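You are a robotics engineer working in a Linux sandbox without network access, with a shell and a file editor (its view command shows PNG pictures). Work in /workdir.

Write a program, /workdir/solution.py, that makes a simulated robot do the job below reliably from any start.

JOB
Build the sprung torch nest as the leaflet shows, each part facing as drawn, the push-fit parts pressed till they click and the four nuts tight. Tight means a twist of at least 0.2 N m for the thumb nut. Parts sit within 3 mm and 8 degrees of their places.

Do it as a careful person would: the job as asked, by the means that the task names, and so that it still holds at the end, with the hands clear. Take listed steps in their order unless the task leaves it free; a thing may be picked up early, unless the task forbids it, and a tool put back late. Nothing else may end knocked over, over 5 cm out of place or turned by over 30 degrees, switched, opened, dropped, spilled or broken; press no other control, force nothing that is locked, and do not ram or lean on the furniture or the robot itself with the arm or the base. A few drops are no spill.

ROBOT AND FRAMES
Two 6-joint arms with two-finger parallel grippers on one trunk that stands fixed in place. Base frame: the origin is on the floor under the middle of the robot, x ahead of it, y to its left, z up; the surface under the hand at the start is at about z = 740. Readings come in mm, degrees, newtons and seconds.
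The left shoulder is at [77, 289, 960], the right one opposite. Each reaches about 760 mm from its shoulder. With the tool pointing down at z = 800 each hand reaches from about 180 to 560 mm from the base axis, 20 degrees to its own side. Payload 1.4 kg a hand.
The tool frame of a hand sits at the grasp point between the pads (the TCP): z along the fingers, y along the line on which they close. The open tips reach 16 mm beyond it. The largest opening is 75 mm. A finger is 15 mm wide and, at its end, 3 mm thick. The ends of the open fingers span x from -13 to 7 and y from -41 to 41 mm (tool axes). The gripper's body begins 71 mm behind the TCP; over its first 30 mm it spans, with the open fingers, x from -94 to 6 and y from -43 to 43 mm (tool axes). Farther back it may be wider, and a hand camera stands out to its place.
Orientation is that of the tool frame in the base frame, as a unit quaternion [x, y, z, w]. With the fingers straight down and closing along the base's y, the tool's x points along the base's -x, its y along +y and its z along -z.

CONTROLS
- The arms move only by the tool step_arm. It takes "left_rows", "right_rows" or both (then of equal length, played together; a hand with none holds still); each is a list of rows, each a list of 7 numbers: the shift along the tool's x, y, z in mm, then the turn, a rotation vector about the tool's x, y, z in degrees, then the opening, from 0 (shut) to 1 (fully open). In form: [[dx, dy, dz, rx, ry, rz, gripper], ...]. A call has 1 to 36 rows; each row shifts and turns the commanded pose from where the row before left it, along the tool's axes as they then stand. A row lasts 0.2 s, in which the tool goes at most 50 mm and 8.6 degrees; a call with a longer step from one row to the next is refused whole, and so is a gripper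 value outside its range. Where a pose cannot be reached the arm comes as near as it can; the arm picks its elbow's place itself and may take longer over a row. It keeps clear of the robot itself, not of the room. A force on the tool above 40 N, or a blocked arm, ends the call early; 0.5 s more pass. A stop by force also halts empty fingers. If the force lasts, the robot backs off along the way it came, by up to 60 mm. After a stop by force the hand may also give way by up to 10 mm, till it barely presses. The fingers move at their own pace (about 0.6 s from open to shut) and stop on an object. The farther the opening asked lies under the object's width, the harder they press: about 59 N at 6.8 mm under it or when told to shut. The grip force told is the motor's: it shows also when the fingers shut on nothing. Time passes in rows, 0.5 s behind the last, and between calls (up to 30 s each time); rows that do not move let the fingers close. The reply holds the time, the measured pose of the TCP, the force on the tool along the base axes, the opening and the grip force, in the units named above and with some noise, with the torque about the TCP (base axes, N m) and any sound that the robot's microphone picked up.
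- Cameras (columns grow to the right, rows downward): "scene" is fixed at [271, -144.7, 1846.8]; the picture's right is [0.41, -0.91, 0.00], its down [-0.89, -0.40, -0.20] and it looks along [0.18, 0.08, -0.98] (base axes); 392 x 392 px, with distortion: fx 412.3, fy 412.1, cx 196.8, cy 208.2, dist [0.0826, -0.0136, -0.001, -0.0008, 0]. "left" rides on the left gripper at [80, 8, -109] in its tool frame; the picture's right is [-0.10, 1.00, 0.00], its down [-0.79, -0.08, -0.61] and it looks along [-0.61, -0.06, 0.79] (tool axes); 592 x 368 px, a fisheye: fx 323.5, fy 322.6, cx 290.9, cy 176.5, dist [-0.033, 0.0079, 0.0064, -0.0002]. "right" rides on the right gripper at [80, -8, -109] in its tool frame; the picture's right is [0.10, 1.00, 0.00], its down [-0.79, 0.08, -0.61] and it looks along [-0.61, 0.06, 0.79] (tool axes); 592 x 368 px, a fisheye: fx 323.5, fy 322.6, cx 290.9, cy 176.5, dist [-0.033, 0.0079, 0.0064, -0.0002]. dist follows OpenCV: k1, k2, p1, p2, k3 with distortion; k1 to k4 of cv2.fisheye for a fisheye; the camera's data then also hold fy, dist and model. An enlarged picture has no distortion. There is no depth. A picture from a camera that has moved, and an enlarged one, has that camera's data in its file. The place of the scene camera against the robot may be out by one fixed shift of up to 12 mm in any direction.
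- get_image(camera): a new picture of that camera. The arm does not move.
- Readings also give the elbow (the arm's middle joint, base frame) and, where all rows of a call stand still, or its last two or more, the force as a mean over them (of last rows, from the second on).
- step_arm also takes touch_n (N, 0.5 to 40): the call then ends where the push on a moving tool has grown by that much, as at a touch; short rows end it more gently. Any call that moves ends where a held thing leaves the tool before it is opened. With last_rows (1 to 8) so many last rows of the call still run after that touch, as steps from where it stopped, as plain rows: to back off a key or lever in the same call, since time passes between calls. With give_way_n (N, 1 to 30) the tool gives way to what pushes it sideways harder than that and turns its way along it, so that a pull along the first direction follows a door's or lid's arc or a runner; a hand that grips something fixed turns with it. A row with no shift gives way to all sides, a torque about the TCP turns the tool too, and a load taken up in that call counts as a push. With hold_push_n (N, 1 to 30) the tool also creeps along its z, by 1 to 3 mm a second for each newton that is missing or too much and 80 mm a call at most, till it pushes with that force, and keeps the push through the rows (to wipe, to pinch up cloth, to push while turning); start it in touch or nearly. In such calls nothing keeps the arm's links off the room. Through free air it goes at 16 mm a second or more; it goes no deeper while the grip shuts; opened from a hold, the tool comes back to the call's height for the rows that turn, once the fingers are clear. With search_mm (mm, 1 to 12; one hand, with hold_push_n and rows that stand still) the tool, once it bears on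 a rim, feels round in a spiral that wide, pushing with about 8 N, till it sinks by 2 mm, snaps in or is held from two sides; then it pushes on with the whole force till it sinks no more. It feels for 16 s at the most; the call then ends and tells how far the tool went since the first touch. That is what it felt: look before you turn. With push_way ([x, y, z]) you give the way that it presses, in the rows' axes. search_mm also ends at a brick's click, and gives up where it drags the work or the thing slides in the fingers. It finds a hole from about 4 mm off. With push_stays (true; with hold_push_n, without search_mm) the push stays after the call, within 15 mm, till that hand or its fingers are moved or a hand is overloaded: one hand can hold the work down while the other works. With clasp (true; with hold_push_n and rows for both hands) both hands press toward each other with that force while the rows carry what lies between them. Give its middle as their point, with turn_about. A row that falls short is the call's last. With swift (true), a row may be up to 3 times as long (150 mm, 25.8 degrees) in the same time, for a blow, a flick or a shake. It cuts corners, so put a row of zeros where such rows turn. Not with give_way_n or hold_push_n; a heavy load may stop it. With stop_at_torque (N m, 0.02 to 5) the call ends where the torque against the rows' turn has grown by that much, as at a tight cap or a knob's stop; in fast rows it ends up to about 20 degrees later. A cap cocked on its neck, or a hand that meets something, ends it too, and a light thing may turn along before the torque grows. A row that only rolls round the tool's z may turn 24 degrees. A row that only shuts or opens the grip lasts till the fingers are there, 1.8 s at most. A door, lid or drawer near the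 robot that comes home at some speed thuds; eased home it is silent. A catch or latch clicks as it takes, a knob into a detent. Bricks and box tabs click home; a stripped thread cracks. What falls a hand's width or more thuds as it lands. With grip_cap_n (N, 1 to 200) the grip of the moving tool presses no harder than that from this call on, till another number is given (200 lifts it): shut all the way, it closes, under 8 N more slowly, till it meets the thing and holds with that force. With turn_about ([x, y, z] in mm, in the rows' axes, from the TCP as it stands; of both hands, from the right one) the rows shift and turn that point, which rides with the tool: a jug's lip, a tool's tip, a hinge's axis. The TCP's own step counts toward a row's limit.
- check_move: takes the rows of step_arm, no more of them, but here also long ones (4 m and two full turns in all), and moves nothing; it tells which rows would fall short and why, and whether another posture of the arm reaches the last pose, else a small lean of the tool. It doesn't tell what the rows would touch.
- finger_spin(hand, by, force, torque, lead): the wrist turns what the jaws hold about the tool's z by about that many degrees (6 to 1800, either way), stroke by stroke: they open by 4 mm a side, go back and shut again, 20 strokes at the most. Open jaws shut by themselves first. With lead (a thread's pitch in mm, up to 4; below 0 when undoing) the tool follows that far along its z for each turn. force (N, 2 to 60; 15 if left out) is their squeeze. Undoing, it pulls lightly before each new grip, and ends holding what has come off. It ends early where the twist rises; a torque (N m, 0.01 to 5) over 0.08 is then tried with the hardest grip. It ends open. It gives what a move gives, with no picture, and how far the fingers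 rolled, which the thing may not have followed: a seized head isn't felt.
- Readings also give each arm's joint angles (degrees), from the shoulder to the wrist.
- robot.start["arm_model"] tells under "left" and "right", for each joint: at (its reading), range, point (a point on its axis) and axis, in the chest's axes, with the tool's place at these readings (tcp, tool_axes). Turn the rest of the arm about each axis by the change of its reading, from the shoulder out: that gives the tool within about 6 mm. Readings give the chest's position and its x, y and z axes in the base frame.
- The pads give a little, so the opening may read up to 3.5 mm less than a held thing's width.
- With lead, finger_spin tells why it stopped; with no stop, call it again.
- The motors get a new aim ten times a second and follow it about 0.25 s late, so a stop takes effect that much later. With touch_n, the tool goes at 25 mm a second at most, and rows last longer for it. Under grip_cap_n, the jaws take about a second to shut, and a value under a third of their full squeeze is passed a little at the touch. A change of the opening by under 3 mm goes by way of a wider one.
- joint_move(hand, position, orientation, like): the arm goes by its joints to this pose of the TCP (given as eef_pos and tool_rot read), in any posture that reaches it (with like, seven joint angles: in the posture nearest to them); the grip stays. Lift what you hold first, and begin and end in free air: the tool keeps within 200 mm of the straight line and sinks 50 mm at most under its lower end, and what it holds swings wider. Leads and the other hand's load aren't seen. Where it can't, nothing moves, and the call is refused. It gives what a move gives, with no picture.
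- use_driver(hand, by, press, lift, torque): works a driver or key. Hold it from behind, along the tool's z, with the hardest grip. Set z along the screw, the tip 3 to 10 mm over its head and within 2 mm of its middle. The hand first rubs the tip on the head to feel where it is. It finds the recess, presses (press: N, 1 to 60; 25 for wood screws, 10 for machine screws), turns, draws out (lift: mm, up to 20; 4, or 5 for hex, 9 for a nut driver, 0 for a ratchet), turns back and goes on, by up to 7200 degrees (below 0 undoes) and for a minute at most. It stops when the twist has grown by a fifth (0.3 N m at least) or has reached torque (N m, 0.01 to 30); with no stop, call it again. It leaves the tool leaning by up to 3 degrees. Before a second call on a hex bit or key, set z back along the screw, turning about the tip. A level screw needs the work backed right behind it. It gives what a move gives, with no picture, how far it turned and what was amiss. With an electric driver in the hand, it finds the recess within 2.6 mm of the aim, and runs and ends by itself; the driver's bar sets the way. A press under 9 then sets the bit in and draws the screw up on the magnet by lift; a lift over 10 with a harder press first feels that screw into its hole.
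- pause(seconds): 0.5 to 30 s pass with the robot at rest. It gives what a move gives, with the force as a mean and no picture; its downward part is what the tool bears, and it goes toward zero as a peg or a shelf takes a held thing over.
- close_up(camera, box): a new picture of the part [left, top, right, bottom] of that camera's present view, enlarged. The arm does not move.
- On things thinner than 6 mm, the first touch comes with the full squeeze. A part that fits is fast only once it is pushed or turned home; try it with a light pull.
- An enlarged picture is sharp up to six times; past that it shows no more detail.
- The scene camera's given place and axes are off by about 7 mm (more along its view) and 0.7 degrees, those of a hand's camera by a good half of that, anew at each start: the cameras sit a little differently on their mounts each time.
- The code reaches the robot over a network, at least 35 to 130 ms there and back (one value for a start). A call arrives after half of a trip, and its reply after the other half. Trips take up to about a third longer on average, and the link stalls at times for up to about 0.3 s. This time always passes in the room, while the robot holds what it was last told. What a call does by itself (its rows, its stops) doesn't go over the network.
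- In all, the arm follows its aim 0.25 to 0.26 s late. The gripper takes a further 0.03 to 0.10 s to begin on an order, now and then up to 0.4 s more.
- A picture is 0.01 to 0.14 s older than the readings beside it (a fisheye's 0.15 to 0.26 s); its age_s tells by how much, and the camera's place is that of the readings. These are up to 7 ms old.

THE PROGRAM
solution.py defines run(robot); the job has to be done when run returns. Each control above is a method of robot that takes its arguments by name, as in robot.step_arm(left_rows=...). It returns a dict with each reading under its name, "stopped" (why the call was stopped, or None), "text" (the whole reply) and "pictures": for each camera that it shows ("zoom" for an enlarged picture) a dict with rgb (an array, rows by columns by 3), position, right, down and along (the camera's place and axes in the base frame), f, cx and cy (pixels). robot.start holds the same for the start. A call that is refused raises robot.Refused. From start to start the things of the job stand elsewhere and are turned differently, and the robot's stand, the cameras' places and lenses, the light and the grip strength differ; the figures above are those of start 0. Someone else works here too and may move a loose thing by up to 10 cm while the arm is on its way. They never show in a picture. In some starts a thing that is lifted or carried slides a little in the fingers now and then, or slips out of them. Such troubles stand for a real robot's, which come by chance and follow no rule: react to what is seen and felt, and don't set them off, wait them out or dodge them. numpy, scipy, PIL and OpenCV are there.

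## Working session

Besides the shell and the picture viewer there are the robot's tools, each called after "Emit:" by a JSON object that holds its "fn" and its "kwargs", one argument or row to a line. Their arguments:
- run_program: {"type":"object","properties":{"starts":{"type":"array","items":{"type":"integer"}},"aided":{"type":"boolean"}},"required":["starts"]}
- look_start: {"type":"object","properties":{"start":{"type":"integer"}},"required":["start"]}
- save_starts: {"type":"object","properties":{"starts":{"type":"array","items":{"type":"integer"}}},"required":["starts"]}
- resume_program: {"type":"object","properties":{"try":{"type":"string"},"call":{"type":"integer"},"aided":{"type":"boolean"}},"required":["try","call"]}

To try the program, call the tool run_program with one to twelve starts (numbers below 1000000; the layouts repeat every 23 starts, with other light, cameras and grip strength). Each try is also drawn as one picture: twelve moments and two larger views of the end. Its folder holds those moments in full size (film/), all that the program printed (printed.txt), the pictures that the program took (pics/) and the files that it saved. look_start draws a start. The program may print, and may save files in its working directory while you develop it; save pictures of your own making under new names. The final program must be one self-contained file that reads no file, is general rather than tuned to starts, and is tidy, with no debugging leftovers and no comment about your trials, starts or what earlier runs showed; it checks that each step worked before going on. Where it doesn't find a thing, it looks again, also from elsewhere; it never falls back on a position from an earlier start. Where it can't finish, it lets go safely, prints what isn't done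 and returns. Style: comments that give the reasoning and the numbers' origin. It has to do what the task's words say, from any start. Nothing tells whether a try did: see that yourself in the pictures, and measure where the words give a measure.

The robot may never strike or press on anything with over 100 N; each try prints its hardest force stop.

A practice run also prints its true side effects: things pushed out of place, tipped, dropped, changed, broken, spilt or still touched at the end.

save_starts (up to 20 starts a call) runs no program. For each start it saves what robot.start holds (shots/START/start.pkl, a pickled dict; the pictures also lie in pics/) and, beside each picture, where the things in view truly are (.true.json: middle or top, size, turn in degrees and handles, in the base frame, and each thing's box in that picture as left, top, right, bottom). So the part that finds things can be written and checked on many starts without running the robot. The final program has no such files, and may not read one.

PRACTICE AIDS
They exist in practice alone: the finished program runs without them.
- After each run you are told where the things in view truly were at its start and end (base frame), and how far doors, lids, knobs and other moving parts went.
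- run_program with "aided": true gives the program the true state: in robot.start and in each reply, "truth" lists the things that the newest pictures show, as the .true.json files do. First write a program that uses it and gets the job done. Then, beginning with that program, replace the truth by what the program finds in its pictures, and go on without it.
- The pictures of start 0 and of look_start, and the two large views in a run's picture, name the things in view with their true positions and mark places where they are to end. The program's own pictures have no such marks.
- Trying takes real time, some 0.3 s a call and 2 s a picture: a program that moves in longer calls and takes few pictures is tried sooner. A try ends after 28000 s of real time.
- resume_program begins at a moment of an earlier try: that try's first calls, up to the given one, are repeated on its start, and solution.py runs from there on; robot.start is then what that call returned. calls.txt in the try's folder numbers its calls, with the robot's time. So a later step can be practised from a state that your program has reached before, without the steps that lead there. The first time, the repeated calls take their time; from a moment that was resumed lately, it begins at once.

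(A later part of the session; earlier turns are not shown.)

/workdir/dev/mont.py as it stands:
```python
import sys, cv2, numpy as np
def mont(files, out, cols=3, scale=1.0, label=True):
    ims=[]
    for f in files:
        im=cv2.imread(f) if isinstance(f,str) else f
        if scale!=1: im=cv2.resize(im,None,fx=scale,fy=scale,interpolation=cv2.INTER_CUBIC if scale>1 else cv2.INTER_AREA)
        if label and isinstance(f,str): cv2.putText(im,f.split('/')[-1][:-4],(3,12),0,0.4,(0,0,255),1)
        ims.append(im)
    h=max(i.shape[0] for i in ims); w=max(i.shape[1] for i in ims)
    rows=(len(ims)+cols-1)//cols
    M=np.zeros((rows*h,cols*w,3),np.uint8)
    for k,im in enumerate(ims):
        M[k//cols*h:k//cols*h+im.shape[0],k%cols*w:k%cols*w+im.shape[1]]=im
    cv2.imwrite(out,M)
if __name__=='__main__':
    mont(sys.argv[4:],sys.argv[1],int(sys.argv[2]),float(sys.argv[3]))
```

Emit:
{"fn": "run_program", "kwargs": {
  "starts": [0,1,5,11]
}}

```text
start 0: the program ran to its end; ended at 213 s after 96 calls; force stops 0; side effects: nf switch is still touched; picture: runs/024_start0/film.png
truly, at the start (base frame, mm): nest base middle [568.0, -118.0, 779.0], turned -15.0 degrees; die spring middle [494.0, 36.0, 755.0], turned 37.0 degrees; die spring middle [428.0, 33.0, 755.0], turned 30.0 degrees; die spring middle [441.0, 253.0, 755.0], turned -19.0 degrees; die spring middle [423.0, 174.0, 755.0], turned -50.0 degrees; nest plate middle [652.0, 125.0, 751.0], turned 83.0 degrees; guide bush middle [513.0, 157.0, 748.0], turned 137.0 degrees; guide bush middle [323.0, -301.0, 748.0], turned 117.0 degrees; guide bush middle [358.0, -47.0, 748.0], turned -50.0 degrees; guide bush middle [769.0, -387.0, 748.0], turned 160.0 degrees; limit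 switch middle [364.0, -171.0, 755.0], turned 149.0 degrees; stop buffer middle [352.0, 53.0, 753.0], turned -92.0 degrees; stop buffer middle [562.0, 9.0, 753.0], turned -65.0 degrees; thumb nut middle [476.0, -345.0, 747.0], turned 3.0 degrees; thumb nut middle [689.0, -297.0, 747.0], turned -32.0 degrees; thumb nut middle [498.0, -293.0, 747.0], turned 167.0 degrees
truly, at the end (base frame, mm): nest base middle [568.0, -118.0, 779.0], turned -15.0 degrees; die spring middle [494.0, 36.0, 755.0], turned 37.0 degrees; die spring middle [428.0, 33.0, 755.0], turned 30.0 degrees; die spring middle [441.0, 253.0, 755.0], turned -19.0 degrees; die spring middle [423.0, 174.0, 755.0], turned -50.0 degrees; nest plate middle [652.0, 125.0, 751.0], turned 83.0 degrees; guide bush middle [513.0, 157.0, 748.0], turned 137.0 degrees; guide bush middle [323.0, -301.0, 748.0], turned 117.0 degrees; guide bush middle [358.0, -47.0, 748.0], turned -50.0 degrees; guide bush middle [769.0, -387.0, 748.0], turned 160.0 degrees; limit switch middle [568.0, -118.0, 773.0], turned -16.0 degrees; stop buffer middle [352.0, 53.0, 753.0], turned -92.0 degrees; stop buffer middle [562.0, 9.0, 753.0], turned -65.0 degrees; thumb nut middle [476.0, -345.0, 747.0], turned 3.0 degrees; thumb nut middle [689.0, -297.0, 747.0], turned -32.0 degrees; thumb nut middle [498.0, -293.0, 747.0], turned 167.0 degrees

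start 1: the program ran to its end; ended at 252 s after 122 calls; force stops 0; side effects: nf buffer0 is still touched; nf base is still touched; picture: runs/024_start1/film.png
truly, at the start (base frame, mm): nest base middle [544.0, -113.0, 779.0], turned -91.0 degrees; die spring middle [379.0, 61.0, 755.0], turned -97.0 degrees; die spring middle [646.0, -22.0, 755.0], turned -93.0 degrees; die spring middle [551.0, 169.0, 755.0], turned -172.0 degrees; die spring middle [402.0, -20.0, 755.0], turned 103.0 degrees; nest plate middle [659.0, 138.0, 751.0], turned -91.0 degrees; guide bush middle [391.0, -169.0, 748.0], turned 155.0 degrees; guide bush middle [447.0, -108.0, 748.0], turned -63.0 degrees; guide bush middle [401.0, -347.0, 748.0], turned 88.0 degrees; guide bush middle [447.0, -319.0, 748.0], turned -106.0 degrees; limit switch middle [457.0, 220.0, 755.0], turned 74.0 degrees; stop buffer middle [448.0, 123.0, 753.0], turned 162.0 degrees; stop buffer middle [455.0, 31.0, 753.0], turned 102.0 degrees; thumb nut middle [652.0, -421.0, 747.0], turned 158.0 degrees; thumb nut middle [291.0, -274.0, 747.0], turned -134.0 degrees; thumb nut middle [459.0, -259.0, 747.0], turned 179.0 degrees
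truly, at the end (base frame, mm): nest base middle [543.0, -113.0, 780.0], turned -91.0 degrees; die spring middle [379.0, 61.0, 755.0], turned -97.0 degrees; die spring middle [646.0, -22.0, 755.0], turned -93.0 degrees; die spring middle [551.0, 169.0, 755.0], turned -172.0 degrees; die spring middle [402.0, -20.0, 755.0], turned 103.0 degrees; nest plate middle [659.0, 138.0, 751.0], turned -91.0 degrees; guide bush middle [391.0, -169.0, 748.0], turned 155.0 degrees; guide bush middle [447.0, -108.0, 748.0], turned -63.0 degrees; guide bush middle [401.0, -347.0, 748.0], turned 88.0 degrees; guide bush middle [447.0, -319.0, 748.0], turned -106.0 degrees; limit switch middle [543.0, -113.0, 774.0], turned -90.0 degrees; stop buffer middle [532.0, -169.0, 773.0], turned 134.0 degrees; stop buffer middle [544.0, -61.0, 771.0], turned 93.0 degrees; thumb nut middle [652.0, -421.0, 747.0], turned 158.0 degrees; thumb nut middle [291.0, -274.0, 747.0], turned -134.0 degrees; thumb nut middle [459.0, -259.0, 747.0], turned 179.0 degrees

start 5: the program ran to its end; ended at 378 s after 182 calls; force stops 0; side effects: none; picture: runs/024_start5/film.png
truly, at the start (base frame, mm): nest base middle [532.0, -78.0, 779.0], turned -90.0 degrees; die spring middle [338.0, -10.0, 755.0], turned 102.0 degrees; die spring middle [533.0, 212.0, 755.0], turned -20.0 degrees; die spring middle [403.0, -183.0, 755.0], turned 40.0 degrees; die spring middle [293.0, 9.0, 755.0], turned 136.0 degrees; nest plate middle [639.0, 202.0, 751.0], turned 71.0 degrees; guide bush middle [423.0, -12.0, 748.0], turned 15.0 degrees; guide bush middle [588.0, -315.0, 748.0], turned 91.0 degrees; guide bush middle [499.0, -271.0, 748.0], turned -134.0 degrees; guide bush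 middle [682.0, -279.0, 748.0], turned 123.0 degrees; limit switch middle [690.0, -97.0, 755.0], turned -53.0 degrees; stop buffer middle [401.0, 49.0, 753.0], turned -160.0 degrees; stop buffer middle [465.0, 144.0, 753.0], turned -125.0 degrees; thumb nut middle [465.0, -346.0, 747.0], turned -161.0 degrees; thumb nut middle [371.0, -331.0, 747.0], turned 81.0 degrees; thumb nut middle [317.0, -242.0, 747.0], turned -136.0 degrees
truly, at the end (base frame, mm): nest base middle [532.0, -78.0, 779.0], turned -91.0 degrees; die spring middle [499.0, 8.0, 773.0], turned 122.0 degrees; die spring middle [533.0, 212.0, 755.0], turned -20.0 degrees; die spring middle [413.0, -177.0, 755.0], turned 40.0 degrees; die spring middle [293.0, 9.0, 755.0], turned 136.0 degrees; nest plate middle [639.0, 202.0, 751.0], turned 71.0 degrees; guide bush middle [423.0, -12.0, 748.0], turned 15.0 degrees; guide bush middle [588.0, -315.0, 748.0], turned 91.0 degrees; guide bush middle [499.0, -271.0, 748.0], turned -134.0 degrees; guide bush middle [682.0, -279.0, 748.0], turned 123.0 degrees; limit switch middle [555.0, -74.0, 773.0], turned -89.0 degrees; stop buffer middle [533.0, -26.0, 771.0], turned 179.0 degrees; stop buffer middle [527.0, -145.0, 771.0], turned -134.0 degrees; thumb nut middle [465.0, -346.0, 747.0], turned -161.0 degrees; thumb nut middle [371.0, -331.0, 747.0], turned 81.0 degrees; thumb nut middle [317.0, -242.0, 747.0], turned -136.0 degrees

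start 11: the program ran to its end; ended at 297 s after 149 calls; force stops 0; side effects: none; picture: runs/024_start11/film.png
truly, at the start (base frame, mm): nest base middle [551.0, -52.0, 779.0], turned -97.0 degrees; die spring middle [444.0, -208.0, 755.0], turned -159.0 degrees; die spring middle [590.0, 309.0, 755.0], turned 91.0 degrees; die spring middle [549.0, -228.0, 755.0], turned 26.0 degrees; die spring middle [412.0, 228.0, 755.0], turned 14.0 degrees; nest plate middle [668.0, 224.0, 751.0], turned -93.0 degrees; guide bush middle [416.0, -71.0, 748.0], turned -18.0 degrees; guide bush middle [614.0, -200.0, 748.0], turned 60.0 degrees; guide bush middle [420.0, -255.0, 748.0], turned -14.0 degrees; guide bush middle [596.0, -273.0, 748.0], turned 48.0 degrees; limit switch middle [538.0, 118.0, 755.0], turned 171.0 degrees; stop buffer middle [433.0, 58.0, 753.0], turned -160.0 degrees; stop buffer middle [322.0, -10.0, 753.0], turned -25.0 degrees; thumb nut middle [319.0, -251.0, 747.0], turned 79.0 degrees; thumb nut middle [368.0, -267.0, 747.0], turned -142.0 degrees; thumb nut middle [677.0, -49.0, 747.0], turned 143.0 degrees
truly, at the end (base frame, mm): nest base middle [551.0, -50.0, 779.0], turned -97.0 degrees; die spring middle [529.0, 40.0, 773.0], turned -138.0 degrees; die spring middle [590.0, 309.0, 755.0], turned 91.0 degrees; die spring middle [596.0, 31.0, 773.0], turned 39.0 degrees; die spring middle [412.0, 228.0, 755.0], turned 14.0 degrees; nest plate middle [668.0, 224.0, 751.0], turned -93.0 degrees; guide bush middle [416.0, -73.0, 748.0], turned -18.0 degrees; guide bush middle [614.0, -200.0, 748.0], turned 60.0 degrees; guide bush middle [420.0, -255.0, 748.0], turned -14.0 degrees; guide bush middle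 [596.0, -273.0, 748.0], turned 48.0 degrees; limit switch middle [570.0, -46.0, 770.0], turned -144.0 degrees; stop buffer middle [570.0, 9.0, 771.0], turned -167.0 degrees; stop buffer middle [544.0, -102.0, 771.0], turned -52.0 degrees; thumb nut middle [319.0, -251.0, 747.0], turned 79.0 degrees; thumb nut middle [368.0, -267.0, 747.0], turned -142.0 degrees; thumb nut middle [677.0, -49.0, 747.0], turned 143.0 degrees
```

```bash
cd /workdir; for s in 0 1; do echo == $s; grep -v "in hand\|sight\|surprise\|base left\|base right" runs/024_start$s/out.txt | sed -n '/stock/,$p' | tail -n +2 | cut -c1-250; done
```

```text
== 0
[22 31s r63 c20] leg limit switch right last (350,-171) h50 t25 q[ 23  19 124  11 -10 -27] (561,-117) h4 t25 q[22 54 57 42  8 14]
[24 52s r77 c22] locate limit switch [0.76 0.46 0.36 0.75 0.35 0.36 0.29 0.29] [ 9.98 -1.88  0.25] z 0.3 yaw 148 lean 1.0
[24 52s r79 c24] leg limit switch right [ 375. -150.] (362,-170) h58 t10 q[ 26  29 106  34  -4 -34] (375,-150) h-30 t10 q[ 25  32 101  39   9  52]
[26 58s r84 c24] locate limit switch [0.81] [-1.75  0.64  0.93] z 1.2 yaw 150 lean 0.5
[28 60s r85 c24]   at grasp [ 2.7  2.8 -0.1 -0.3  0.5  0.1] [-3.76 -0.92 -0.41]
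[30 63s r87 c24]   at grasp [-0.   1.  -0.4  0.1 -0.  -0.1] [-0.87  0.46  0.44]
[31 64s r88 c24]   width 27.3 28.0
[34 71s r96 c24]   put down [-2.6  2.4  1.2  0.6  0.5 -0.1]
[36 73s r98 c24] leg limit switch right last (370,-154) h60 t25 q[ 23  24 117  17 -14 -36] (562,-116) h-16 t25 q[23 57 52 49 16 34]
[38 79s r103 c25] locate limit switch [0.85] [-0.36 -2.42  1.17] z 2.4 yaw 60 lean 1.0
[40 82s r105 c25]   at grasp [ 1.3  2.8  0.7 -0.4 -0.   0.2] [-2.9   0.59 -1.17]
[42 84s r107 c25]   at grasp [-0.2  0.8  1.  -0.1 -0.  -0.2] [-0.39  0.87 -0.85]
[43 85s r108 c25]   width 12.8 14.0
[46 91s r116 c26]   aim 0 [ 3.2 -2.6 19.2  0.   3.   0.6] clear 12.3
[49 95s r124 c27]   aim 1 [-0.1 -1.1  8.2 -0.2  1.5 -0.2] clear 1.3
[50 114s r144 c27]   seek None ['the right tool went since the first touch: [-0.2, -0.6, -2.4]'] [] [-1.58, -1.26, 9.2]
[50 114s r144 c27]   sought [ 2.9  2.6  3.1  1.3 -7.  -2.6]
[52 114s r148 c28]   seen [ 5.6  0.1  6.5  1.9 -7.7 -2.4] of 6.949999999999999
[55 120s r157 c30]   aim 0 [ 4.4  0.2  7.6 -0.9 -0.5  0.2] clear 0.7
[58 123s r163 c30]   aim 1 [ 3.7  0.2  7.6  0.1 -0.3  0.2] clear 0.7
[61 126s r169 c32]   aim 2 [ 3.3  0.2  7.6  0.1 -0.3  0.3] clear 0.6
[64 129s r175 c33]   aim 3 [ 2.7  0.2  7.5  0.1 -0.2  0.4] clear 0.6
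[65 147s r193 c33]   seek None ['the right tool went since the first touch: [0.1, -0.7, -0.1]'] [] [-0.64, -1.8, 10.11]
[65 147s r193 c33]   sought [ 2.4  0.2  6.1  1.6 -0.4  1.2]
[67 147s r199 c34]   seen [ 2.9  0.3  7.4  1.5 -0.7  1.1] of 6.949999999999999
[70 150s r205 c35]   aim 0 [ 0.9  0.1  7.5  0.4 -0.1 -0.1] clear 0.5
[71 168s r225 c35]   seek None ['the right tool went since the first touch: [-0.1, -0.6, -0.3]'] [] [-1.04, -1.12, 10.04]
[71 168s r225 c35]   sought [ 0.9 -0.7  6.1  1.1 -0.6  1. ]
[73 168s r229 c36]   seen [ 0.5 -0.   7.2  1.  -0.8  1. ] of 6.949999999999999
[76 171s r235 c37]   aim 0 [-3.5 -0.1  2.   0.9  0.1 -0.5] clear -4.9
[79 175s r241 c39]   aim 1 [-3.4 -0.1  2.   0.8  1.  -0.5] clear -5.0
[82 178s r250 c40]   aim 2 [-3.3 -0.1  2.   0.7  1.2 -0.5] clear -5.0
[85 182s r257 c41]   aim 3 [-3.4 -0.1  2.   0.7  1.4 -0.5] clear -5.0
[88 186s r263 c42]   aim 4 [-3.4 -0.1  1.9  0.7  1.4 -0.5] clear -5.0
[90 207s r291 c42]   seek None ['the right tool went since the first touch: [0.0, -0.1, -0.6]'] [] [0.83, -0.53, 9.57]
[90 207s r291 c42]   sought [-1.3 -0.7 -0.8  1.3 -1.3 -0.4]
[92 207s r295 c43]   seen [-3.2 -0.1  2.6  1.  -0.6 -0.4] of 6.949999999999999
[93 210s r297 c43]   down [-3.8 -2.2  2.   0.2  0.4 -0.4] [-5.4, -1.9, 8.3] []
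[94 210s r299 c43]   pressed 9 [-5.1 -2.   0.1  0.1  0.9 -0.2] [3.0, 2.0, 14.7] []
[95 211s r300 c43]   pressed 12 [-6.2 -2.  -1.3  0.1  0.8 -0.2] [1.5, 1.2, 17.1] []
Traceback (most recent call last):
  File "solution.py", line 9, in run
    job.install(kind,seat); save(job,kind.name)
    ~~~~~~~~~~~^^^^^^^^^^^
  File "/workdir/dev/../src/80_work.py", line 127, in install
    self.fit(leg, seat, host)
    ~~~~~~~~^^^^^^^^^^^^^^^^^
  File "/workdir/dev/../src/80_work.py", line 112, in fit
    arm.follow([arm.q] * 2, free=False, force=-force * UP)
    ~~~~~~~~~~^^^^^^^^^^^^^^^^^^^^^^^^^^^^^^^^^^^^^^^^^^^^
  File "/workdir/dev/../src/50_arm.py", line 88, in follow
    self.send(aims, [self.opening if opening is None else opening] * len(aims))
    ~~~~~~~~~^^^^^^^^^^^^^^^^^^^^^^^^^^^^^^^^^^^^^^^^^^^^^^^^^^^^^^^^^^^^^^^^^^
  File "/workdir/dev/../src/50_arm.py", line 64, in send
    raise Trouble(reply["stopped"])
core.Trouble: stopped in row 2 (right hand): the arm was blocked; the commanded pose is now the measured one
== 1
[21 30s r60 c20] leg limit switch left last (441,217) h-10 t40 q[-13  25 125 -13  -1  -2] (536,-107) h-41 t40 q[-41  64  44  29   0   0]
[24 54s r75 c22] locate limit switch [0.76 0.66 0.72 0.39 0.39 0.36 0.28 0.47] [5.18 4.   0.81] z 0.8 yaw 74 lean 1.6
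[24 54s r77 c24] leg limit switch left [300. 100.] (453,220) h-16 t10 q[-12  40  86  41   2   5] (300,100) h-90 t10 q[-43  26 112  33   8  47]
[26 62s r83 c24] locate limit switch [0.72] [0.27 2.6  0.77] z 1.6 yaw 74 lean 0.3
[28 64s r84 c24]   at grasp [ 1.8 -0.3  1.5  0.1  0.2 -0.1] [-1.53  0.17 -1.82]
[30 67s r86 c24]   at grasp [ 1.3 -1.5  0.6 -0.1  0.1  0.3] [-1.51 -1.17 -0.82]
[31 68s r87 c24]   width 27.2 28.0
[34 74s r95 c25]   put down [-3.4  1.9  1.9  0.1  0.6  0.1]
[36 76s r96 c25] leg limit switch right last (297,98) h90 t25 q[ 56  45  79  37 -14 -31] (538,-111) h-1 t25 q[22 54 59 47  9 22]
[39 85s r104 c25] locate limit switch [0.76] [-1.04  4.53  2.44] z 4.3 yaw -1 lean 1.2
[41 88s r106 c25]   at grasp [-0.7 -0.8 -0.5  0.1 -0.1 -0.1] [0.79 0.38 0.72]
[42 88s r106 c25]   width 27.1 28.0
[45 95s r116 c27]   aim 0 [ 1.4 -3.1 16.8  0.1  1.1  0.7] clear 9.9
[48 98s r123 c28]   aim 1 [ 2.3  0.1 13.1 -0.1  0.3 -0.5] clear 6.1
[51 101s r128 c29]   aim 2 [ 1.7 -2.6 13.4  1.1 -0.8 -0.3] clear 6.4
[54 104s r134 c30]   aim 3 [-1.9 -0.7 12.6  0.3 -0.1  0.1] clear 5.7
[55 115s r144 c30]   seek stopped in row 3 (right hand): it sank and bears again, or is held from two sides; the commanded pose is now the measured one ['the right tool went since the first touch: [-1.0, -1.1, -6.3]'] ['snap'] [-4.48, -1.51, 8.99]
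[55 115s r144 c30]   sought [-0.1 -2.2  2.1 -0.5 -0.7  0.4]
[57 115s r149 c31]   seen [-0.7  0.9  0.3 -1.   0.3  2.1] of 6.949999999999999
[60 117s r154 c32]   seated limit switch [-0.7  1.   0.3 -1.   0.4  2.3] ['snap']
[63 121s r159 c33] leg stop buffer right last (449,30) h40 t25 q[39 54 63 40  0  0] (540,-60) h29 t25 q[26 59 49 49 -1 -2]
[65 125s r163 c33] locate stop buffer [0.98 0.98 0.98] [-0.89  3.94  0.08] z 0.1 yaw 0 lean 0.6
[67 129s r165 c33]   at grasp [-0.6  0.   0.3  0.  -0.4 -0. ] [ 0.49  0.43 -0.08]
[68 130s r166 c33]   width 16.5 18.0
[71 134s r177 c35]   aim 0 [ 2.1  2.9 26.8 -0.8 -0.2 -0. ] clear 14.8
[74 138s r186 c36]   aim 1 [ 0.  -0.4 15.2 -0.3  0.1  0.1] clear 3.2
[75 150s r199 c36]   seek stopped in row 3 (right hand): it sank and bears again, or is held from two sides; the commanded pose is now the measured one ['the right tool went since the first touch: [-0.4, -0.1, -12.1]'] ['snap'] [-4.77, -1.94, 8.79]
[75 150s r199 c36]   sought [-0.5  1.   0.  -1.   2.9  0.4]
[77 150s r203 c37]   seen [ 0.1  0.3  0.2 -1.   2.6  0.3] of 12.0
[80 152s r210 c38]   seated stop buffer [ 0.1  0.3  0.2 -1.   2.6  0.3] ['snap']
[83 156s r213 c39] leg stop buffer right last (441,120) h50 t30 q[47 63 46 43 -2 -2] (538,-164) h19 t30 q[15 46 75 31 -2 -3]
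[85 160s r218 c39] locate stop buffer [0.97 0.97 0.97] [0.38 3.34 1.84] z 1.8 yaw 0 lean 0.4
[87 164s r220 c39]   at grasp [ 3.8  0.   0.   0.2  0.3 -0.1] [-2.12 -2.48 -1.92]
[89 166s r222 c39]   at grasp [-2.7  0.5 -1.5  0.1 -0.1 -0.1] [0.65 1.57 2.64]
[90 168s r222 c39]   width 16.5 18.0
[93 173s r232 c41]   aim 0 [-1.1  0.  25.4  0.5  0.1  0.4] clear 13.4
[96 176s r239 c42]   aim 1 [ 0.9  0.2 18.4  0.3 -0.2  0. ] clear 6.4
[97 196s r264 c42]   seek None ['the right tool went since the first touch: [2.2, -0.3, -0.6]'] [] [-2.16, -0.46, 9.3]
[97 196s r264 c42]   sought [ 7.6  5.2 12.5  9.3 -8.5  0.3]
[99 196s r269 c43]   seen [ 8.4  7.1 13.9  9.2 -8.5  0.1] of 12.0
[102 202s r282 c44]   aim 0 [11.9  2.7  3.1  0.2 -2.2 -0.7] clear -8.9
[105 207s r291 c46]   aim 1 [ -1.2 -14.7   1.2  -3.3   0.4  -1.5] clear -10.8
[108 212s r301 c47]   aim 2 [ -6.1 -15.3   1.2  -3.8   1.6  -0.1] clear -10.8
[111 218s r312 c48]   aim 3 [ -6.2 -15.1   1.   -3.8   1.5  -0.6] clear -11.0
[114 223s r322 c49]   aim 4 [ -6.2 -14.5   0.8  -3.8   1.5  -0.6] clear -11.2
[116 246s r353 c49]   seek None ['the right tool went since the first touch: [-0.2, 2.8, 1.5]'] [] [6.48, 3.83, 9.29]
[116 246s r353 c49]   sought [ -4.4 -12.6   1.1   1.   -0.8   2.1]
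[118 246s r357 c51]   seen [-6.8 -8.5  1.6 -0.   0.7  2.9] of 12.0
[119 248s r359 c51]   pressed 9 [-10.1 -13.1  -1.8  -0.7   1.1   2.9] [10.9, 5.8, 16.9] []
[120 249s r361 c51]   pressed 12 [-10.4 -14.2  -1.8  -0.4   0.5   2.8] [8.2, 5.8, 19.5] []
[121 250s r362 c51]   pressed 15 [-10.7 -15.   -2.2  -0.6   0.5   2.7] [11.8, 6.1, 24.3] []
Traceback (most recent call last):
  File "solution.py", line 9, in run
    job.install(kind,seat); save(job,kind.name)
    ~~~~~~~~~~~^^^^^^^^^^^
  File "/workdir/dev/../src/80_work.py", line 127, in install
    self.fit(leg, seat, host)
    ~~~~~~~~^^^^^^^^^^^^^^^^^
  File "/workdir/dev/../src/80_work.py", line 112, in fit
    arm.follow([arm.q] * 2, free=False, force=-force * UP)
    ~~~~~~~~~~^^^^^^^^^^^^^^^^^^^^^^^^^^^^^^^^^^^^^^^^^^^^
  File "/workdir/dev/../src/50_arm.py", line 88, in follow
    self.send(aims, [self.opening if opening is None else opening] * len(aims))
    ~~~~~~~~~^^^^^^^^^^^^^^^^^^^^^^^^^^^^^^^^^^^^^^^^^^^^^^^^^^^^^^^^^^^^^^^^^^
  File "/workdir/dev/../src/50_arm.py", line 64, in send
    raise Trouble(reply["stopped"])
core.Trouble: stopped in row 2 (right hand): the arm was blocked (hand on something outside); the commanded pose is now the measured one
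```

```bash
cd /workdir; grep -A32 "^#50 " runs/024_start0/texts.txt | grep -v "^left\|chest" | cut -c1-250 | head -16; for s in 5 11; do echo == $s; grep -v "in hand\|sight\|surprise\|base left\|base right\|sought\|width\|  \^\|  ~" runs/024_start$s/out.txt | sed -n '/stock/,$p' | tail -n +2 | sed 's/stopped in row . (.* hand): //; s/; the commanded pose is now the measured one/ RESET/; s/the .* tool went since the first touch://; s/ r[0-9]* c[0-9]*\]/]/' | cut -c1-200; done
```

```text
#50 step_arm {'right_rows': 3, 'hold_push_n': 15, 'search_mm': 4, 'push_way': [0.5200079454043072, -0.005259713519256133, 0.8541452289453395]}
time: 114.4
right_eef_pos: [562.7, -106.5, 793.1]
right_tool_rot: [0.146, 0.932, -0.038, 0.329]
right_wrist_force: [-5.4, -4.1, 10.8]
right_mean force: [-1.58, -1.26, 9.2]
right_moment: [-0.07, -0.11, 0.1]
right_gripper_width: 12.8
right_finger_force: 58.7
right_joint angles: [25.8, 49.8, 0.0, 81.4, 17.8, 114.3, 36.7]
right_elbow: [259.1, -203.5, 1127.8]
right joints allow a turn about the tool's z of: [80.0, -160.0]
the right tool went since the first touch: [-0.2, -0.6, -2.4]
#51 get_image {'camera': 'right'}
taken
#52 close_up {'camera': 'right', 'box': [245, 101, 351, 207]}
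== 5
[22 31s] leg limit switch right last (665,-97) h10 t40 q[20 72 32 33  5  7] (515,-83) h29 t40 q[25 40 91  6 -4 -4]
[24 53s] locate limit switch [0.75 0.76 0.45 0.46 0.54 0.4  0.36 0.37] [ 8.19 -4.75  1.58] z 1.6 yaw -55 lean 0.5
[24 53s] leg limit switch right last (674,-105) h35 t45 q[ 15  70  38  25 -15 -15] (513,-80) h-1 t45 q[31 41 92  4 21 23]
[26 60s] locate limit switch [0.65] [ 0.29 -0.06 -0.5 ] z 1.1 yaw -54 lean 1.6
[28 63s]   at grasp [-0.4  0.  -0.1  0.  -0.3 -0.3] [0.15 0.21 0.37]
[32 69s]   aim 0 [ 1.5 -2.3 19.9 -5.5 -1.3 -0.1] clear 12.9
[35 75s]   aim 1 [ 0.8  1.4  7.8 -1.6 -0.4  0.3] clear 0.9
[36 81s]   seek it sank and bears again, or is held from two sides RESET [' [9.4, 2.9, -7.7]'] [] [-3.72, -1.42, 8.2]
[38 81s]   seen [-3.7 16.1  0.5  5.8  0.  -0.9] of 6.949999999999999
[41 83s]   seated limit switch [-4.  15.9  0.4  6.1  0.2 -0.7] []
[44 87s] leg stop buffer right last (386,41) h50 t25 q[47 44 81 26 -3 -4] (519,-30) h29 t25 q[31 54 57 40  0  1]
[46 92s] locate stop buffer [0.96 0.96 0.96] [0.53 5.7  0.93] z 0.9 yaw 0 lean 0.5
[48 96s]   at grasp [-1.2  0.  -0.5 -0.4 -0.2  0. ] [0.51 0.66 0.97]
[52 101s]   aim 0 [-1.   0.4 23.  -0.3  0.4  0.2] clear 11.0
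[55 104s]   aim 1 [ 0.6  0.5 17.  -0.1  0.4 -0.3] clear 5.0
[56 109s]   seek it sank and bears again, or is held from two sides RESET [' [-0.3, 0.0, -0.8]'] ['snap'] [-2.41, -0.98, 6.69]
[58 109s]   seen [-0.   0.3  0.2 -0.2  0.4 -0.4] of 12.0
[61 111s]   seated stop buffer [-0.   0.3  0.2 -0.2  0.4 -0.4] ['snap']
[64 114s] leg stop buffer right last (453,136) h50 t30 q[48 66 40 40 -2 -2] (516,-134) h29 t30 q[ 19  41  83  22  -6 -10]
[66 118s] locate stop buffer [0.97 0.97 0.97] [-2.14  5.16  1.26] z 1.3 yaw 0 lean 0.6
[68 122s]   at grasp [-2.3 -1.2  0.4  0.6 -0.5 -0.1] [2.31 0.9  0.79]
[70 124s]   at grasp [-1.  -0.9 -0.4  0.5 -0.1 -0.1] [ 1.1  -0.02  0.83]
[74 130s]   aim 0 [ 1.4  0.7 27.1 -0.1 -0.9  0.1] clear 15.1
[77 133s]   aim 1 [-0.7 -2.8 13.6 -0.6 -0.2 -0.1] clear 1.6
[80 136s]   aim 2 [ 2.3 -0.9 18.2 -0.5 -0.6 -0.2] clear 6.2
[83 139s]   aim 3 [ 2.2 -1.3 17.  -0.3 -0.7 -0.5] clear 5.0
[84 158s]   seek None [' [1.2, 0.3, 0.0]'] [] [-2.27, -0.9, 9.94]
[86 158s]   seen [ 5.9  2.2 13.8  6.4 -6.6 -0.6] of 12.0
[89 164s]   aim 0 [ 4.6  0.7 12.9 -0.1 -0.9 -0.5] clear 0.9
[92 168s]   aim 1 [ 3.7 -0.1 13.1 -0.3 -0.7 -0.4] clear 1.1
[95 171s]   aim 2 [ 1.6 -1.8 13.  -0.5 -0.6 -0.3] clear 1.0
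[98 174s]   aim 3 [-1.8 -4.7 13.  -1.4  0.3 -0.3] clear 1.0
[101 177s]   aim 4 [-2.1 -5.  13.  -1.3  0.2 -0.2] clear 1.0
[103 198s]   seek None [' [0.2, -0.4, -1.0]'] [] [-1.22, -0.3, 10.18]
[105 198s]   seen [-1.4 -4.5 12.4  3.  -3.1 -0.4] of 12.0
[108 202s]   aim 0 [-2.  -5.2 12.9 -0.8  0.6 -0.2] clear 0.9
[111 206s]   aim 1 [-4.3 -7.1 13.1 -1.5  1.  -0.2] clear 1.1
[114 209s]   aim 2 [-5.5 -8.  13.3 -1.8  1.3 -0.2] clear 1.3
[117 213s]   aim 3 [-13.8 -14.4   8.2  -3.5   2.6  -0.1] clear -3.8
[120 219s]   aim 4 [-14.1 -14.6   8.   -3.8   2.9   0. ] clear -4.0
[122 243s]   seek None [' [0.5, 4.6, 1.6]'] [] [2.78, 4.03, 9.59]
[124 243s]   seen [-11.2  -3.8   2.8   3.    0.    9. ] of 12.0
[125 247s]   down [-11.1  -6.9  -0.8   0.9   3.3   1.3] [-1.1, 5.0, 11.6] []
[126 248s]   pressed 9 [-13.  -10.4  -4.7  -0.1   3.5   0.4] [4.0, 8.5, 15.7] []
[127 249s]   pressed 12 [-13.2 -11.2  -6.   -0.3   3.4   0.4] [7.0, 10.5, 19.7] []
[128 250s]   pressed 15 [-13.4 -12.   -6.8  -0.6   3.5   0.2] [7.7, 9.6, 21.1] []
[131 251s]   seated stop buffer [-8.7 -7.2  0.5  0.4  2.1  0.8] []
[134 255s] leg red spring left last (326,-9) h-50 t25 q[-49  34 100  20   0  -1] (485,6) h-31 t25 q[-35  52  62  40  -2  -5]
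[137 262s] locate red spring [0.86 0.85 0.85] [-1.07 -1.79  2.75] z 2.8 yaw 0 lean 0.7
[139 266s]   at grasp [ 0.   1.3 -0.4 -0.3 -0.1 -0. ] [0.84 0.99 0.37]
[143 270s]   aim 0 [-2.3 -3.3 72.   0.2 -1.1 -0.7] clear 11.7
[146 274s]   aim 1 [ 1.8  0.8 64.3  0.1 -0.5  0.3] clear 4.0
[147 293s]   seek None [' [0.6, -0.1, 0.2]'] [] [1.03, -0.85, 8.69]
[149 293s]   seen [  8.4  -7.4  62.2 -10.4  -7.1   0.9] of 60.3
[152 300s]   aim 0 [-0.2  0.8 37.5  1.1  0.5  0.2] clear -22.8
[155 306s]   aim 1 [-0.2  0.7 40.9  1.3  0.6  0.1] clear -19.4
[158 311s]   aim 2 [-0.3  1.  42.6  1.3  0.8  0.1] clear -17.7
[161 317s]   aim 3 [-0.3  1.  42.1  0.9  0.5 -0. ] clear -18.2
[164 322s]   aim 4 [-0.2  0.9 46.2  1.1  0.7 -0. ] clear -14.1
[166 352s]   seek  [0.4, 0.1, -2.0]'] [] [4.55, -3.56, 3.91]
[168 352s]   seen [ 0.  -0.5  1.3 -1.9 -0.1 -0.6] of 60.3
[171 354s]   seated red spring [-0.2 -0.3  3.8 -1.7  0.1 -0.6] []
[174 359s] leg red spring right last (384,-186) h20 t30 q[ 20  21 124   1  -1  -1] (552,1) h29 t30 q[32 61 46 40  0  2]
[177 367s] locate red spring [0.88 0.88 0.88] [2.85 1.4  1.14] z 1.1 yaw 0 lean 0.2
[179 372s]   at grasp [ -7.8 -17.5 -14.6   2.7  -0.6   0.1] [  5.48 -16.68  16.59]
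[181 377s]   at grasp [  4.4 -16.1  -9.1   2.5   1.8  -0.2] [ -2.36 -18.02   5.7 ]
Traceback (most recent call last):
  File "solution.py", line 9, in run
    job.install(kind,seat); save(job,kind.name)
  File "/workdir/dev/../src/80_work.py", line 125, in install
    leg = self.pick(thing, seat, host)
  File "/workdir/dev/../src/80_work.py", line 50, in pick
    raise Trouble(f"the fingers did not close on the {kind.name}")
core.Trouble: the fingers did not close on the red spring
== 11
[22 32s] leg limit switch left last (523,118) h-20 t35 q[-21  43  87  14   1  -1] (542,-48) h-37 t35 q[-35  61  47  35   2   1]
[25 56s] locate limit switch [0.78 0.79 0.25 0.28 0.23 0.26 0.3  0.21] [5.89 0.01 1.6 ] z 1.6 yaw 171 lean 0.9
[25 56s] leg limit switch left last (535,122) h-99 t35 q[-13  62  46  68  36  85] (541,-51) h-7 t35 q[-39  65  39  44 -16 -27]
[27 64s] locate limit switch [0.68] [ 2.03  3.44 -0.52] z 1.1 yaw 170 lean 0.5
[29 67s]   at grasp [-1.4  0.9  0.5 -0.  -0.1  0.1] [ 0.62 -1.57  0.4 ]
[33 76s]   aim 0 [ -1.4  -5.9  14.8 -13.   -0.3  -1.8] clear 7.8
[37 88s]   aim 1 [-2.1 -4.4  7.2 -4.8 -0.7 -3.5] clear 0.2
[40 95s]   aim 2 [-0.6 -1.9 10.3 -1.   0.7 -1.4] clear 3.3
[41 116s]   seek None [' [4.2, -2.2, -0.8]'] [] [1.02, -1.22, 5.71]
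[43 116s]   seen [ 9.7 21.2  0.4 12.5 -4.5  0.9] of 6.949999999999999
[46 118s]   seated limit switch [ 9.7 21.4  0.5 12.6 -4.5  0.9] []
[49 122s] leg stop buffer right last (424,53) h40 t30 q[44 48 76 26  1  3] (550,-4) h33 t30 q[31 61 47 42 -2 -2]
[52 131s] locate stop buffer [0.98 0.98 0.98] [2.24 4.67 2.52] z 2.5 yaw 0 lean 0.6
[54 134s]   at grasp [-2.9 -0.2  0.1 -0.3 -0.5 -0.2] [2.1  1.45 1.32]
[56 137s]   at grasp [-2.6  0.4 -0.3 -0.1 -0.4  0.1] [1.31 1.65 1.53]
[60 143s]   aim 0 [-4.2 -1.4 23.7 -0.6 -0.1  0.5] clear 11.7
[63 146s]   aim 1 [ 0.4  1.3 18.7 -0.2 -0.4  0.1] clear 6.7
[64 157s]   seek it sank and bears again, or is held from two sides RESET [' [4.3, 1.5, -12.7]'] [] [-2.91, -1.32, 7.96]
[66 157s]   seen [10.7  8.4  0.9  3.9 -4.4  0.1] of 12.0
[67 159s]   pressed 9 [ 8.7  8.9 -1.7  3.6 -3.9  0.4] [-3.2, -2.1, 8.6] []
[68 160s]   pressed 12 [ 8.3  8.  -2.2  3.7 -4.   0.3] [2.6, 2.3, 12.8] []
[71 161s]   seated stop buffer [10.8  8.5  1.   4.  -4.4  0.1] []
[74 165s] leg stop buffer right last (314,-11) h50 t25 q[ 48  31 107  17  -2  -2] (539,-105) h23 t25 q[22 52 63 40 -2 -1]
[76 170s] locate stop buffer [0.97 0.97 0.97] [ 2.38 -0.34  2.51] z 2.5 yaw 0 lean 0.6
[78 174s]   at grasp [ 0.4  0.2  0.9  0.1  0.2 -0.4] [-0.16  0.17 -0.96]
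[82 178s]   aim 0 [ 0.8  1.8 26.5  0.7 -0.1  0.4] clear 14.5
[85 182s]   aim 1 [ 0.7 -1.  17.3  0.2 -0.3 -0.1] clear 5.3
[86 188s]   seek it sank and bears again, or is held from two sides RESET [' [-0.2, 0.2, -11.0]'] ['snap'] [-3.38, -1.69, 7.34]
[88 188s]   seen [ 0.1  0.2  0.1  0.1  0.  -0.1] of 12.0
[91 190s]   seated stop buffer [ 0.1  0.2  0.1  0.  -0.  -0.1] ['snap']
[94 194s] leg red spring right last (434,-209) h10 t35 q[ 14  27 117   0   1   3] (521,35) h33 t35 q[36 56 58 31  1  3]
[96 199s] locate red spring [0.87 0.75 0.87] [-0.29 -1.64  0.13] z 0.1 yaw 0 lean 0.4
[98 202s]   at grasp [-2.3  0.  -0.5  0.3 -0.2  0.3] [1.56 0.29 1.69]
[100 205s]   at grasp [-1.2  0.5  0.9  0.1  0.2 -0. ] [ 1.37  0.78 -0.11]
[104 211s]   aim 0 [-0.4  0.9 72.2 -0.1  0.4  0.2] clear 11.9
[107 214s]   aim 1 [-1.8  0.5 62.2 -0.1  0.7  0.1] clear 1.9
[108 237s]   seek None [' [0.1, -0.3, -0.1]'] [] [-2.97, -2.25, 6.54]
[110 237s]   seen [ 0.5 -0.   0.5 -0.3 -0.5 -1.2] of 60.3
[113 239s]   seated red spring [ 0.4 -0.   0.6 -0.3 -0.4 -0.9] []
[116 243s] leg red spring right last (537,-229) h10 t40 q[ 8 40 96  3 -3 -2] (587,27) h23 t40 q[33 65 42 33  5  7]
[118 248s] locate red spring [0.88 0.77 0.88] [-0.36 -2.95 -0.41] z -0.4 yaw 0 lean 0.6
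[120 251s]   at grasp [-0.   1.2  2.9 -0.3 -0.1 -0.8] [ 1.66  1.54 -2.22]
[122 253s]   at grasp [-0.8  1.7  2.7 -0.3 -0.2 -0.8] [ 2.06  2.05 -1.53]
[126 259s]   aim 0 [-5.8  1.8 73.2  0.1  0.2  0.6] clear 12.9
[129 263s]   aim 1 [-4.3  2.5 68.2  0.4 -0.1  0.8] clear 7.9
[132 266s]   aim 2 [-4.6 -0.1 64.5 -0.1  0.1  0.1] clear 4.2
[135 268s]   aim 3 [-3.6  0.3 65.2  0.3  0.2 -0.1] clear 4.9
[138 271s]   aim 4 [-2.2  0.4 64.9  0.2 -0.1  0. ] clear 4.6
[139 285s]   seek None [' [0.3, -0.6, -58.8]'] [] [-2.83, -1.2, 5.46]
[141 285s]   seen [-0.1 -0.1  0.2 -0.  -0.3  0.3] of 60.3
[144 287s]   seated red spring [-0.2 -0.4  0.3 -0.3 -0.1  0.1] []
[147 292s] leg blue spring left last (402,225) h30 t40 q[-21  25 123   4 -29 -44] (500,-127) h-48 t40 q[-44  62  48  29   4   3]
Traceback (most recent call last):
  File "solution.py", line 9, in run
    job.install(kind,seat); save(job,kind.name)
  File "/workdir/dev/../src/80_work.py", line 125, in install
    leg = self.pick(thing, seat, host)
  File "/workdir/dev/../src/80_work.py", line 33, in pick
    self.go(arm, hover, min(arm.FULL, opening + 14))
  File "/workdir/dev/../src/80_work.py", line 19, in go
    arm.follow(path, opening, wait)
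  File "/workdir/dev/../src/50_arm.py", line 88, in follow
    self.send(aims, [self.opening if opening is None else opening] * len(aims))
  File "/workdir/dev/../src/50_arm.py", line 68, in send
    raise Trouble(f"the {self.side} arm fell short")
core.Trouble: the left arm fell short
```

```bash
cd /workdir; tail -32 runs/024_start11/texts.txt | grep -v "^right_\|chest\|force\|moment" | cut -c1-400; grep -n "heard" runs/024_start*/texts.txt | cut -c1-100; ls runs/024_start*/*.pkl
```

```text
right joints allow a turn about the tool's z of: [120.0, -130.0]
#149 step_arm {'left_rows': 20}
time: 296.8
left_eef_pos: [346.9, 272.6, 998.1]
left_tool_rot: [0.017, 0.995, 0.087, -0.04]
left_gripper_width: 45.3
left_joint angles: [9.5, 18.7, 0.0, 80.2, 87.2, 99.2, 8.1]
left_elbow: [163.8, 280.5, 1210.3]
left hand out of reach, approached as far as the arm can: row 2 (row 2: joint 4 at its end (1 is at the shoulder); short by 7.0 mm and 2.0 degrees)
left joints allow a turn about the tool's z of: [130.0, -110.0]
runs/024_start0/texts.txt:962:heard: snap
runs/024_start1/texts.txt:779:heard: snap
runs/024_start1/texts.txt:1041:heard: snap
runs/024_start11/texts.txt:1181:heard: snap
runs/024_start5/texts.txt:745:heard: snap
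runs/024_start0/ck_0022_survey.pkl
runs/024_start1/ck_0021_survey.pkl
runs/024_start1/ck_0063_limit_switch.pkl
runs/024_start1/ck_0083_stop_buffer.pkl
runs/024_start11/ck_0022_survey.pkl
runs/024_start11/ck_0049_limit_switch.pkl
runs/024_start11/ck_0074_stop_buffer.pkl
runs/024_start11/ck_0094_stop_buffer.pkl
runs/024_start11/ck_0116_red_spring.pkl
runs/024_start11/ck_0147_red_spring.pkl
runs/024_start5/ck_0022_survey.pkl
runs/024_start5/ck_0044_limit_switch.pkl
runs/024_start5/ck_0064_stop_buffer.pkl
runs/024_start5/ck_0134_stop_buffer.pkl
runs/024_start5/ck_0174_red_spring.pkl
```

```bash
cd /workdir; ls runs/024_start11/dbg | head -30 | tr '\n' ' '; ls runs/024_start5/dbg | head -12 | tr '\n' ' '; python3 dev/mont.py v/a.png 4 0.75 runs/024_start11/dbg/00{25,27}_locate.jpg runs/024_start11/dbg/00{33,37}_hand.jpg runs/024_start5/dbg/00{24,26}_locate.jpg runs/024_start5/dbg/00{32,35}_hand.jpg; grep "in hand" runs/024_start11/out.txt | head -5;  grep "in hand" runs/024_start5/out.txt | head -3
```

```text
0025_locate.jpg 0025_locate.pkl 0027_locate.jpg 0027_locate.pkl 0033_hand.jpg 0033_hand.pkl 0033_sight.jpg 0033_sight.pkl 0033_sightz.jpg 0037_hand.jpg 0037_hand.pkl 0037_sight.jpg 0037_sight.pkl 0037_sightz.jpg 0040_hand.jpg 0040_hand.pkl 0040_sight.jpg 0040_sight.pkl 0040_sightz.jpg 0043_hand.jpg 0043_hand.pkl 0043_sight.jpg 0043_sight.pkl 0043_sightz.jpg 0046_hand.jpg 0046_hand.pkl 0046_sight.jpg 0046_sight.pkl 0046_sightz.jpg 0052_locate.jpg 0024_locate.jpg 0024_locate.pkl 0026_locate.jpg 0026_locate.pkl 0032_hand.jpg 0032_hand.pkl 0032_sight.jpg 0032_sight.pkl 0032_sightz.jpg 0035_hand.jpg 0035_hand.pkl 0035_sight.jpg [33 76s r104 c25] in hand limit switch 0.68 [  0.2  -2.2  -1.  -12.5  -0.6  -1.7]
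[37 88s r120 c26] in hand limit switch 0.75 [-0.1 -3.2  0.3 -4.  -0.6 -3. ]
[40 95s r130 c27] in hand limit switch 0.78 [-0.3 -0.6  0.1 -0.6  0.6 -1. ]
[43 116s r158 c29] in hand limit switch 0.74 [-0.   1.5  0.1  0.7  0.1  0.1]
[46 118s r163 c30] in hand limit switch 0.74 [-0.   0.2  0.   0.1  0.  -0. ]
[32 69s r99 c25] in hand limit switch 0.56 [ 0.  -1.9  1.2 -5.  -1.4 -0.5]
[35 75s r108 c26] in hand limit switch 0.67 [ 0.   3.6 -0.4 -0.7 -0.2  0.3]
[38 81s r119 c28] in hand limit switch 0.56 [-0.  -0.7  0.   0.1  0.1  0.1]
```

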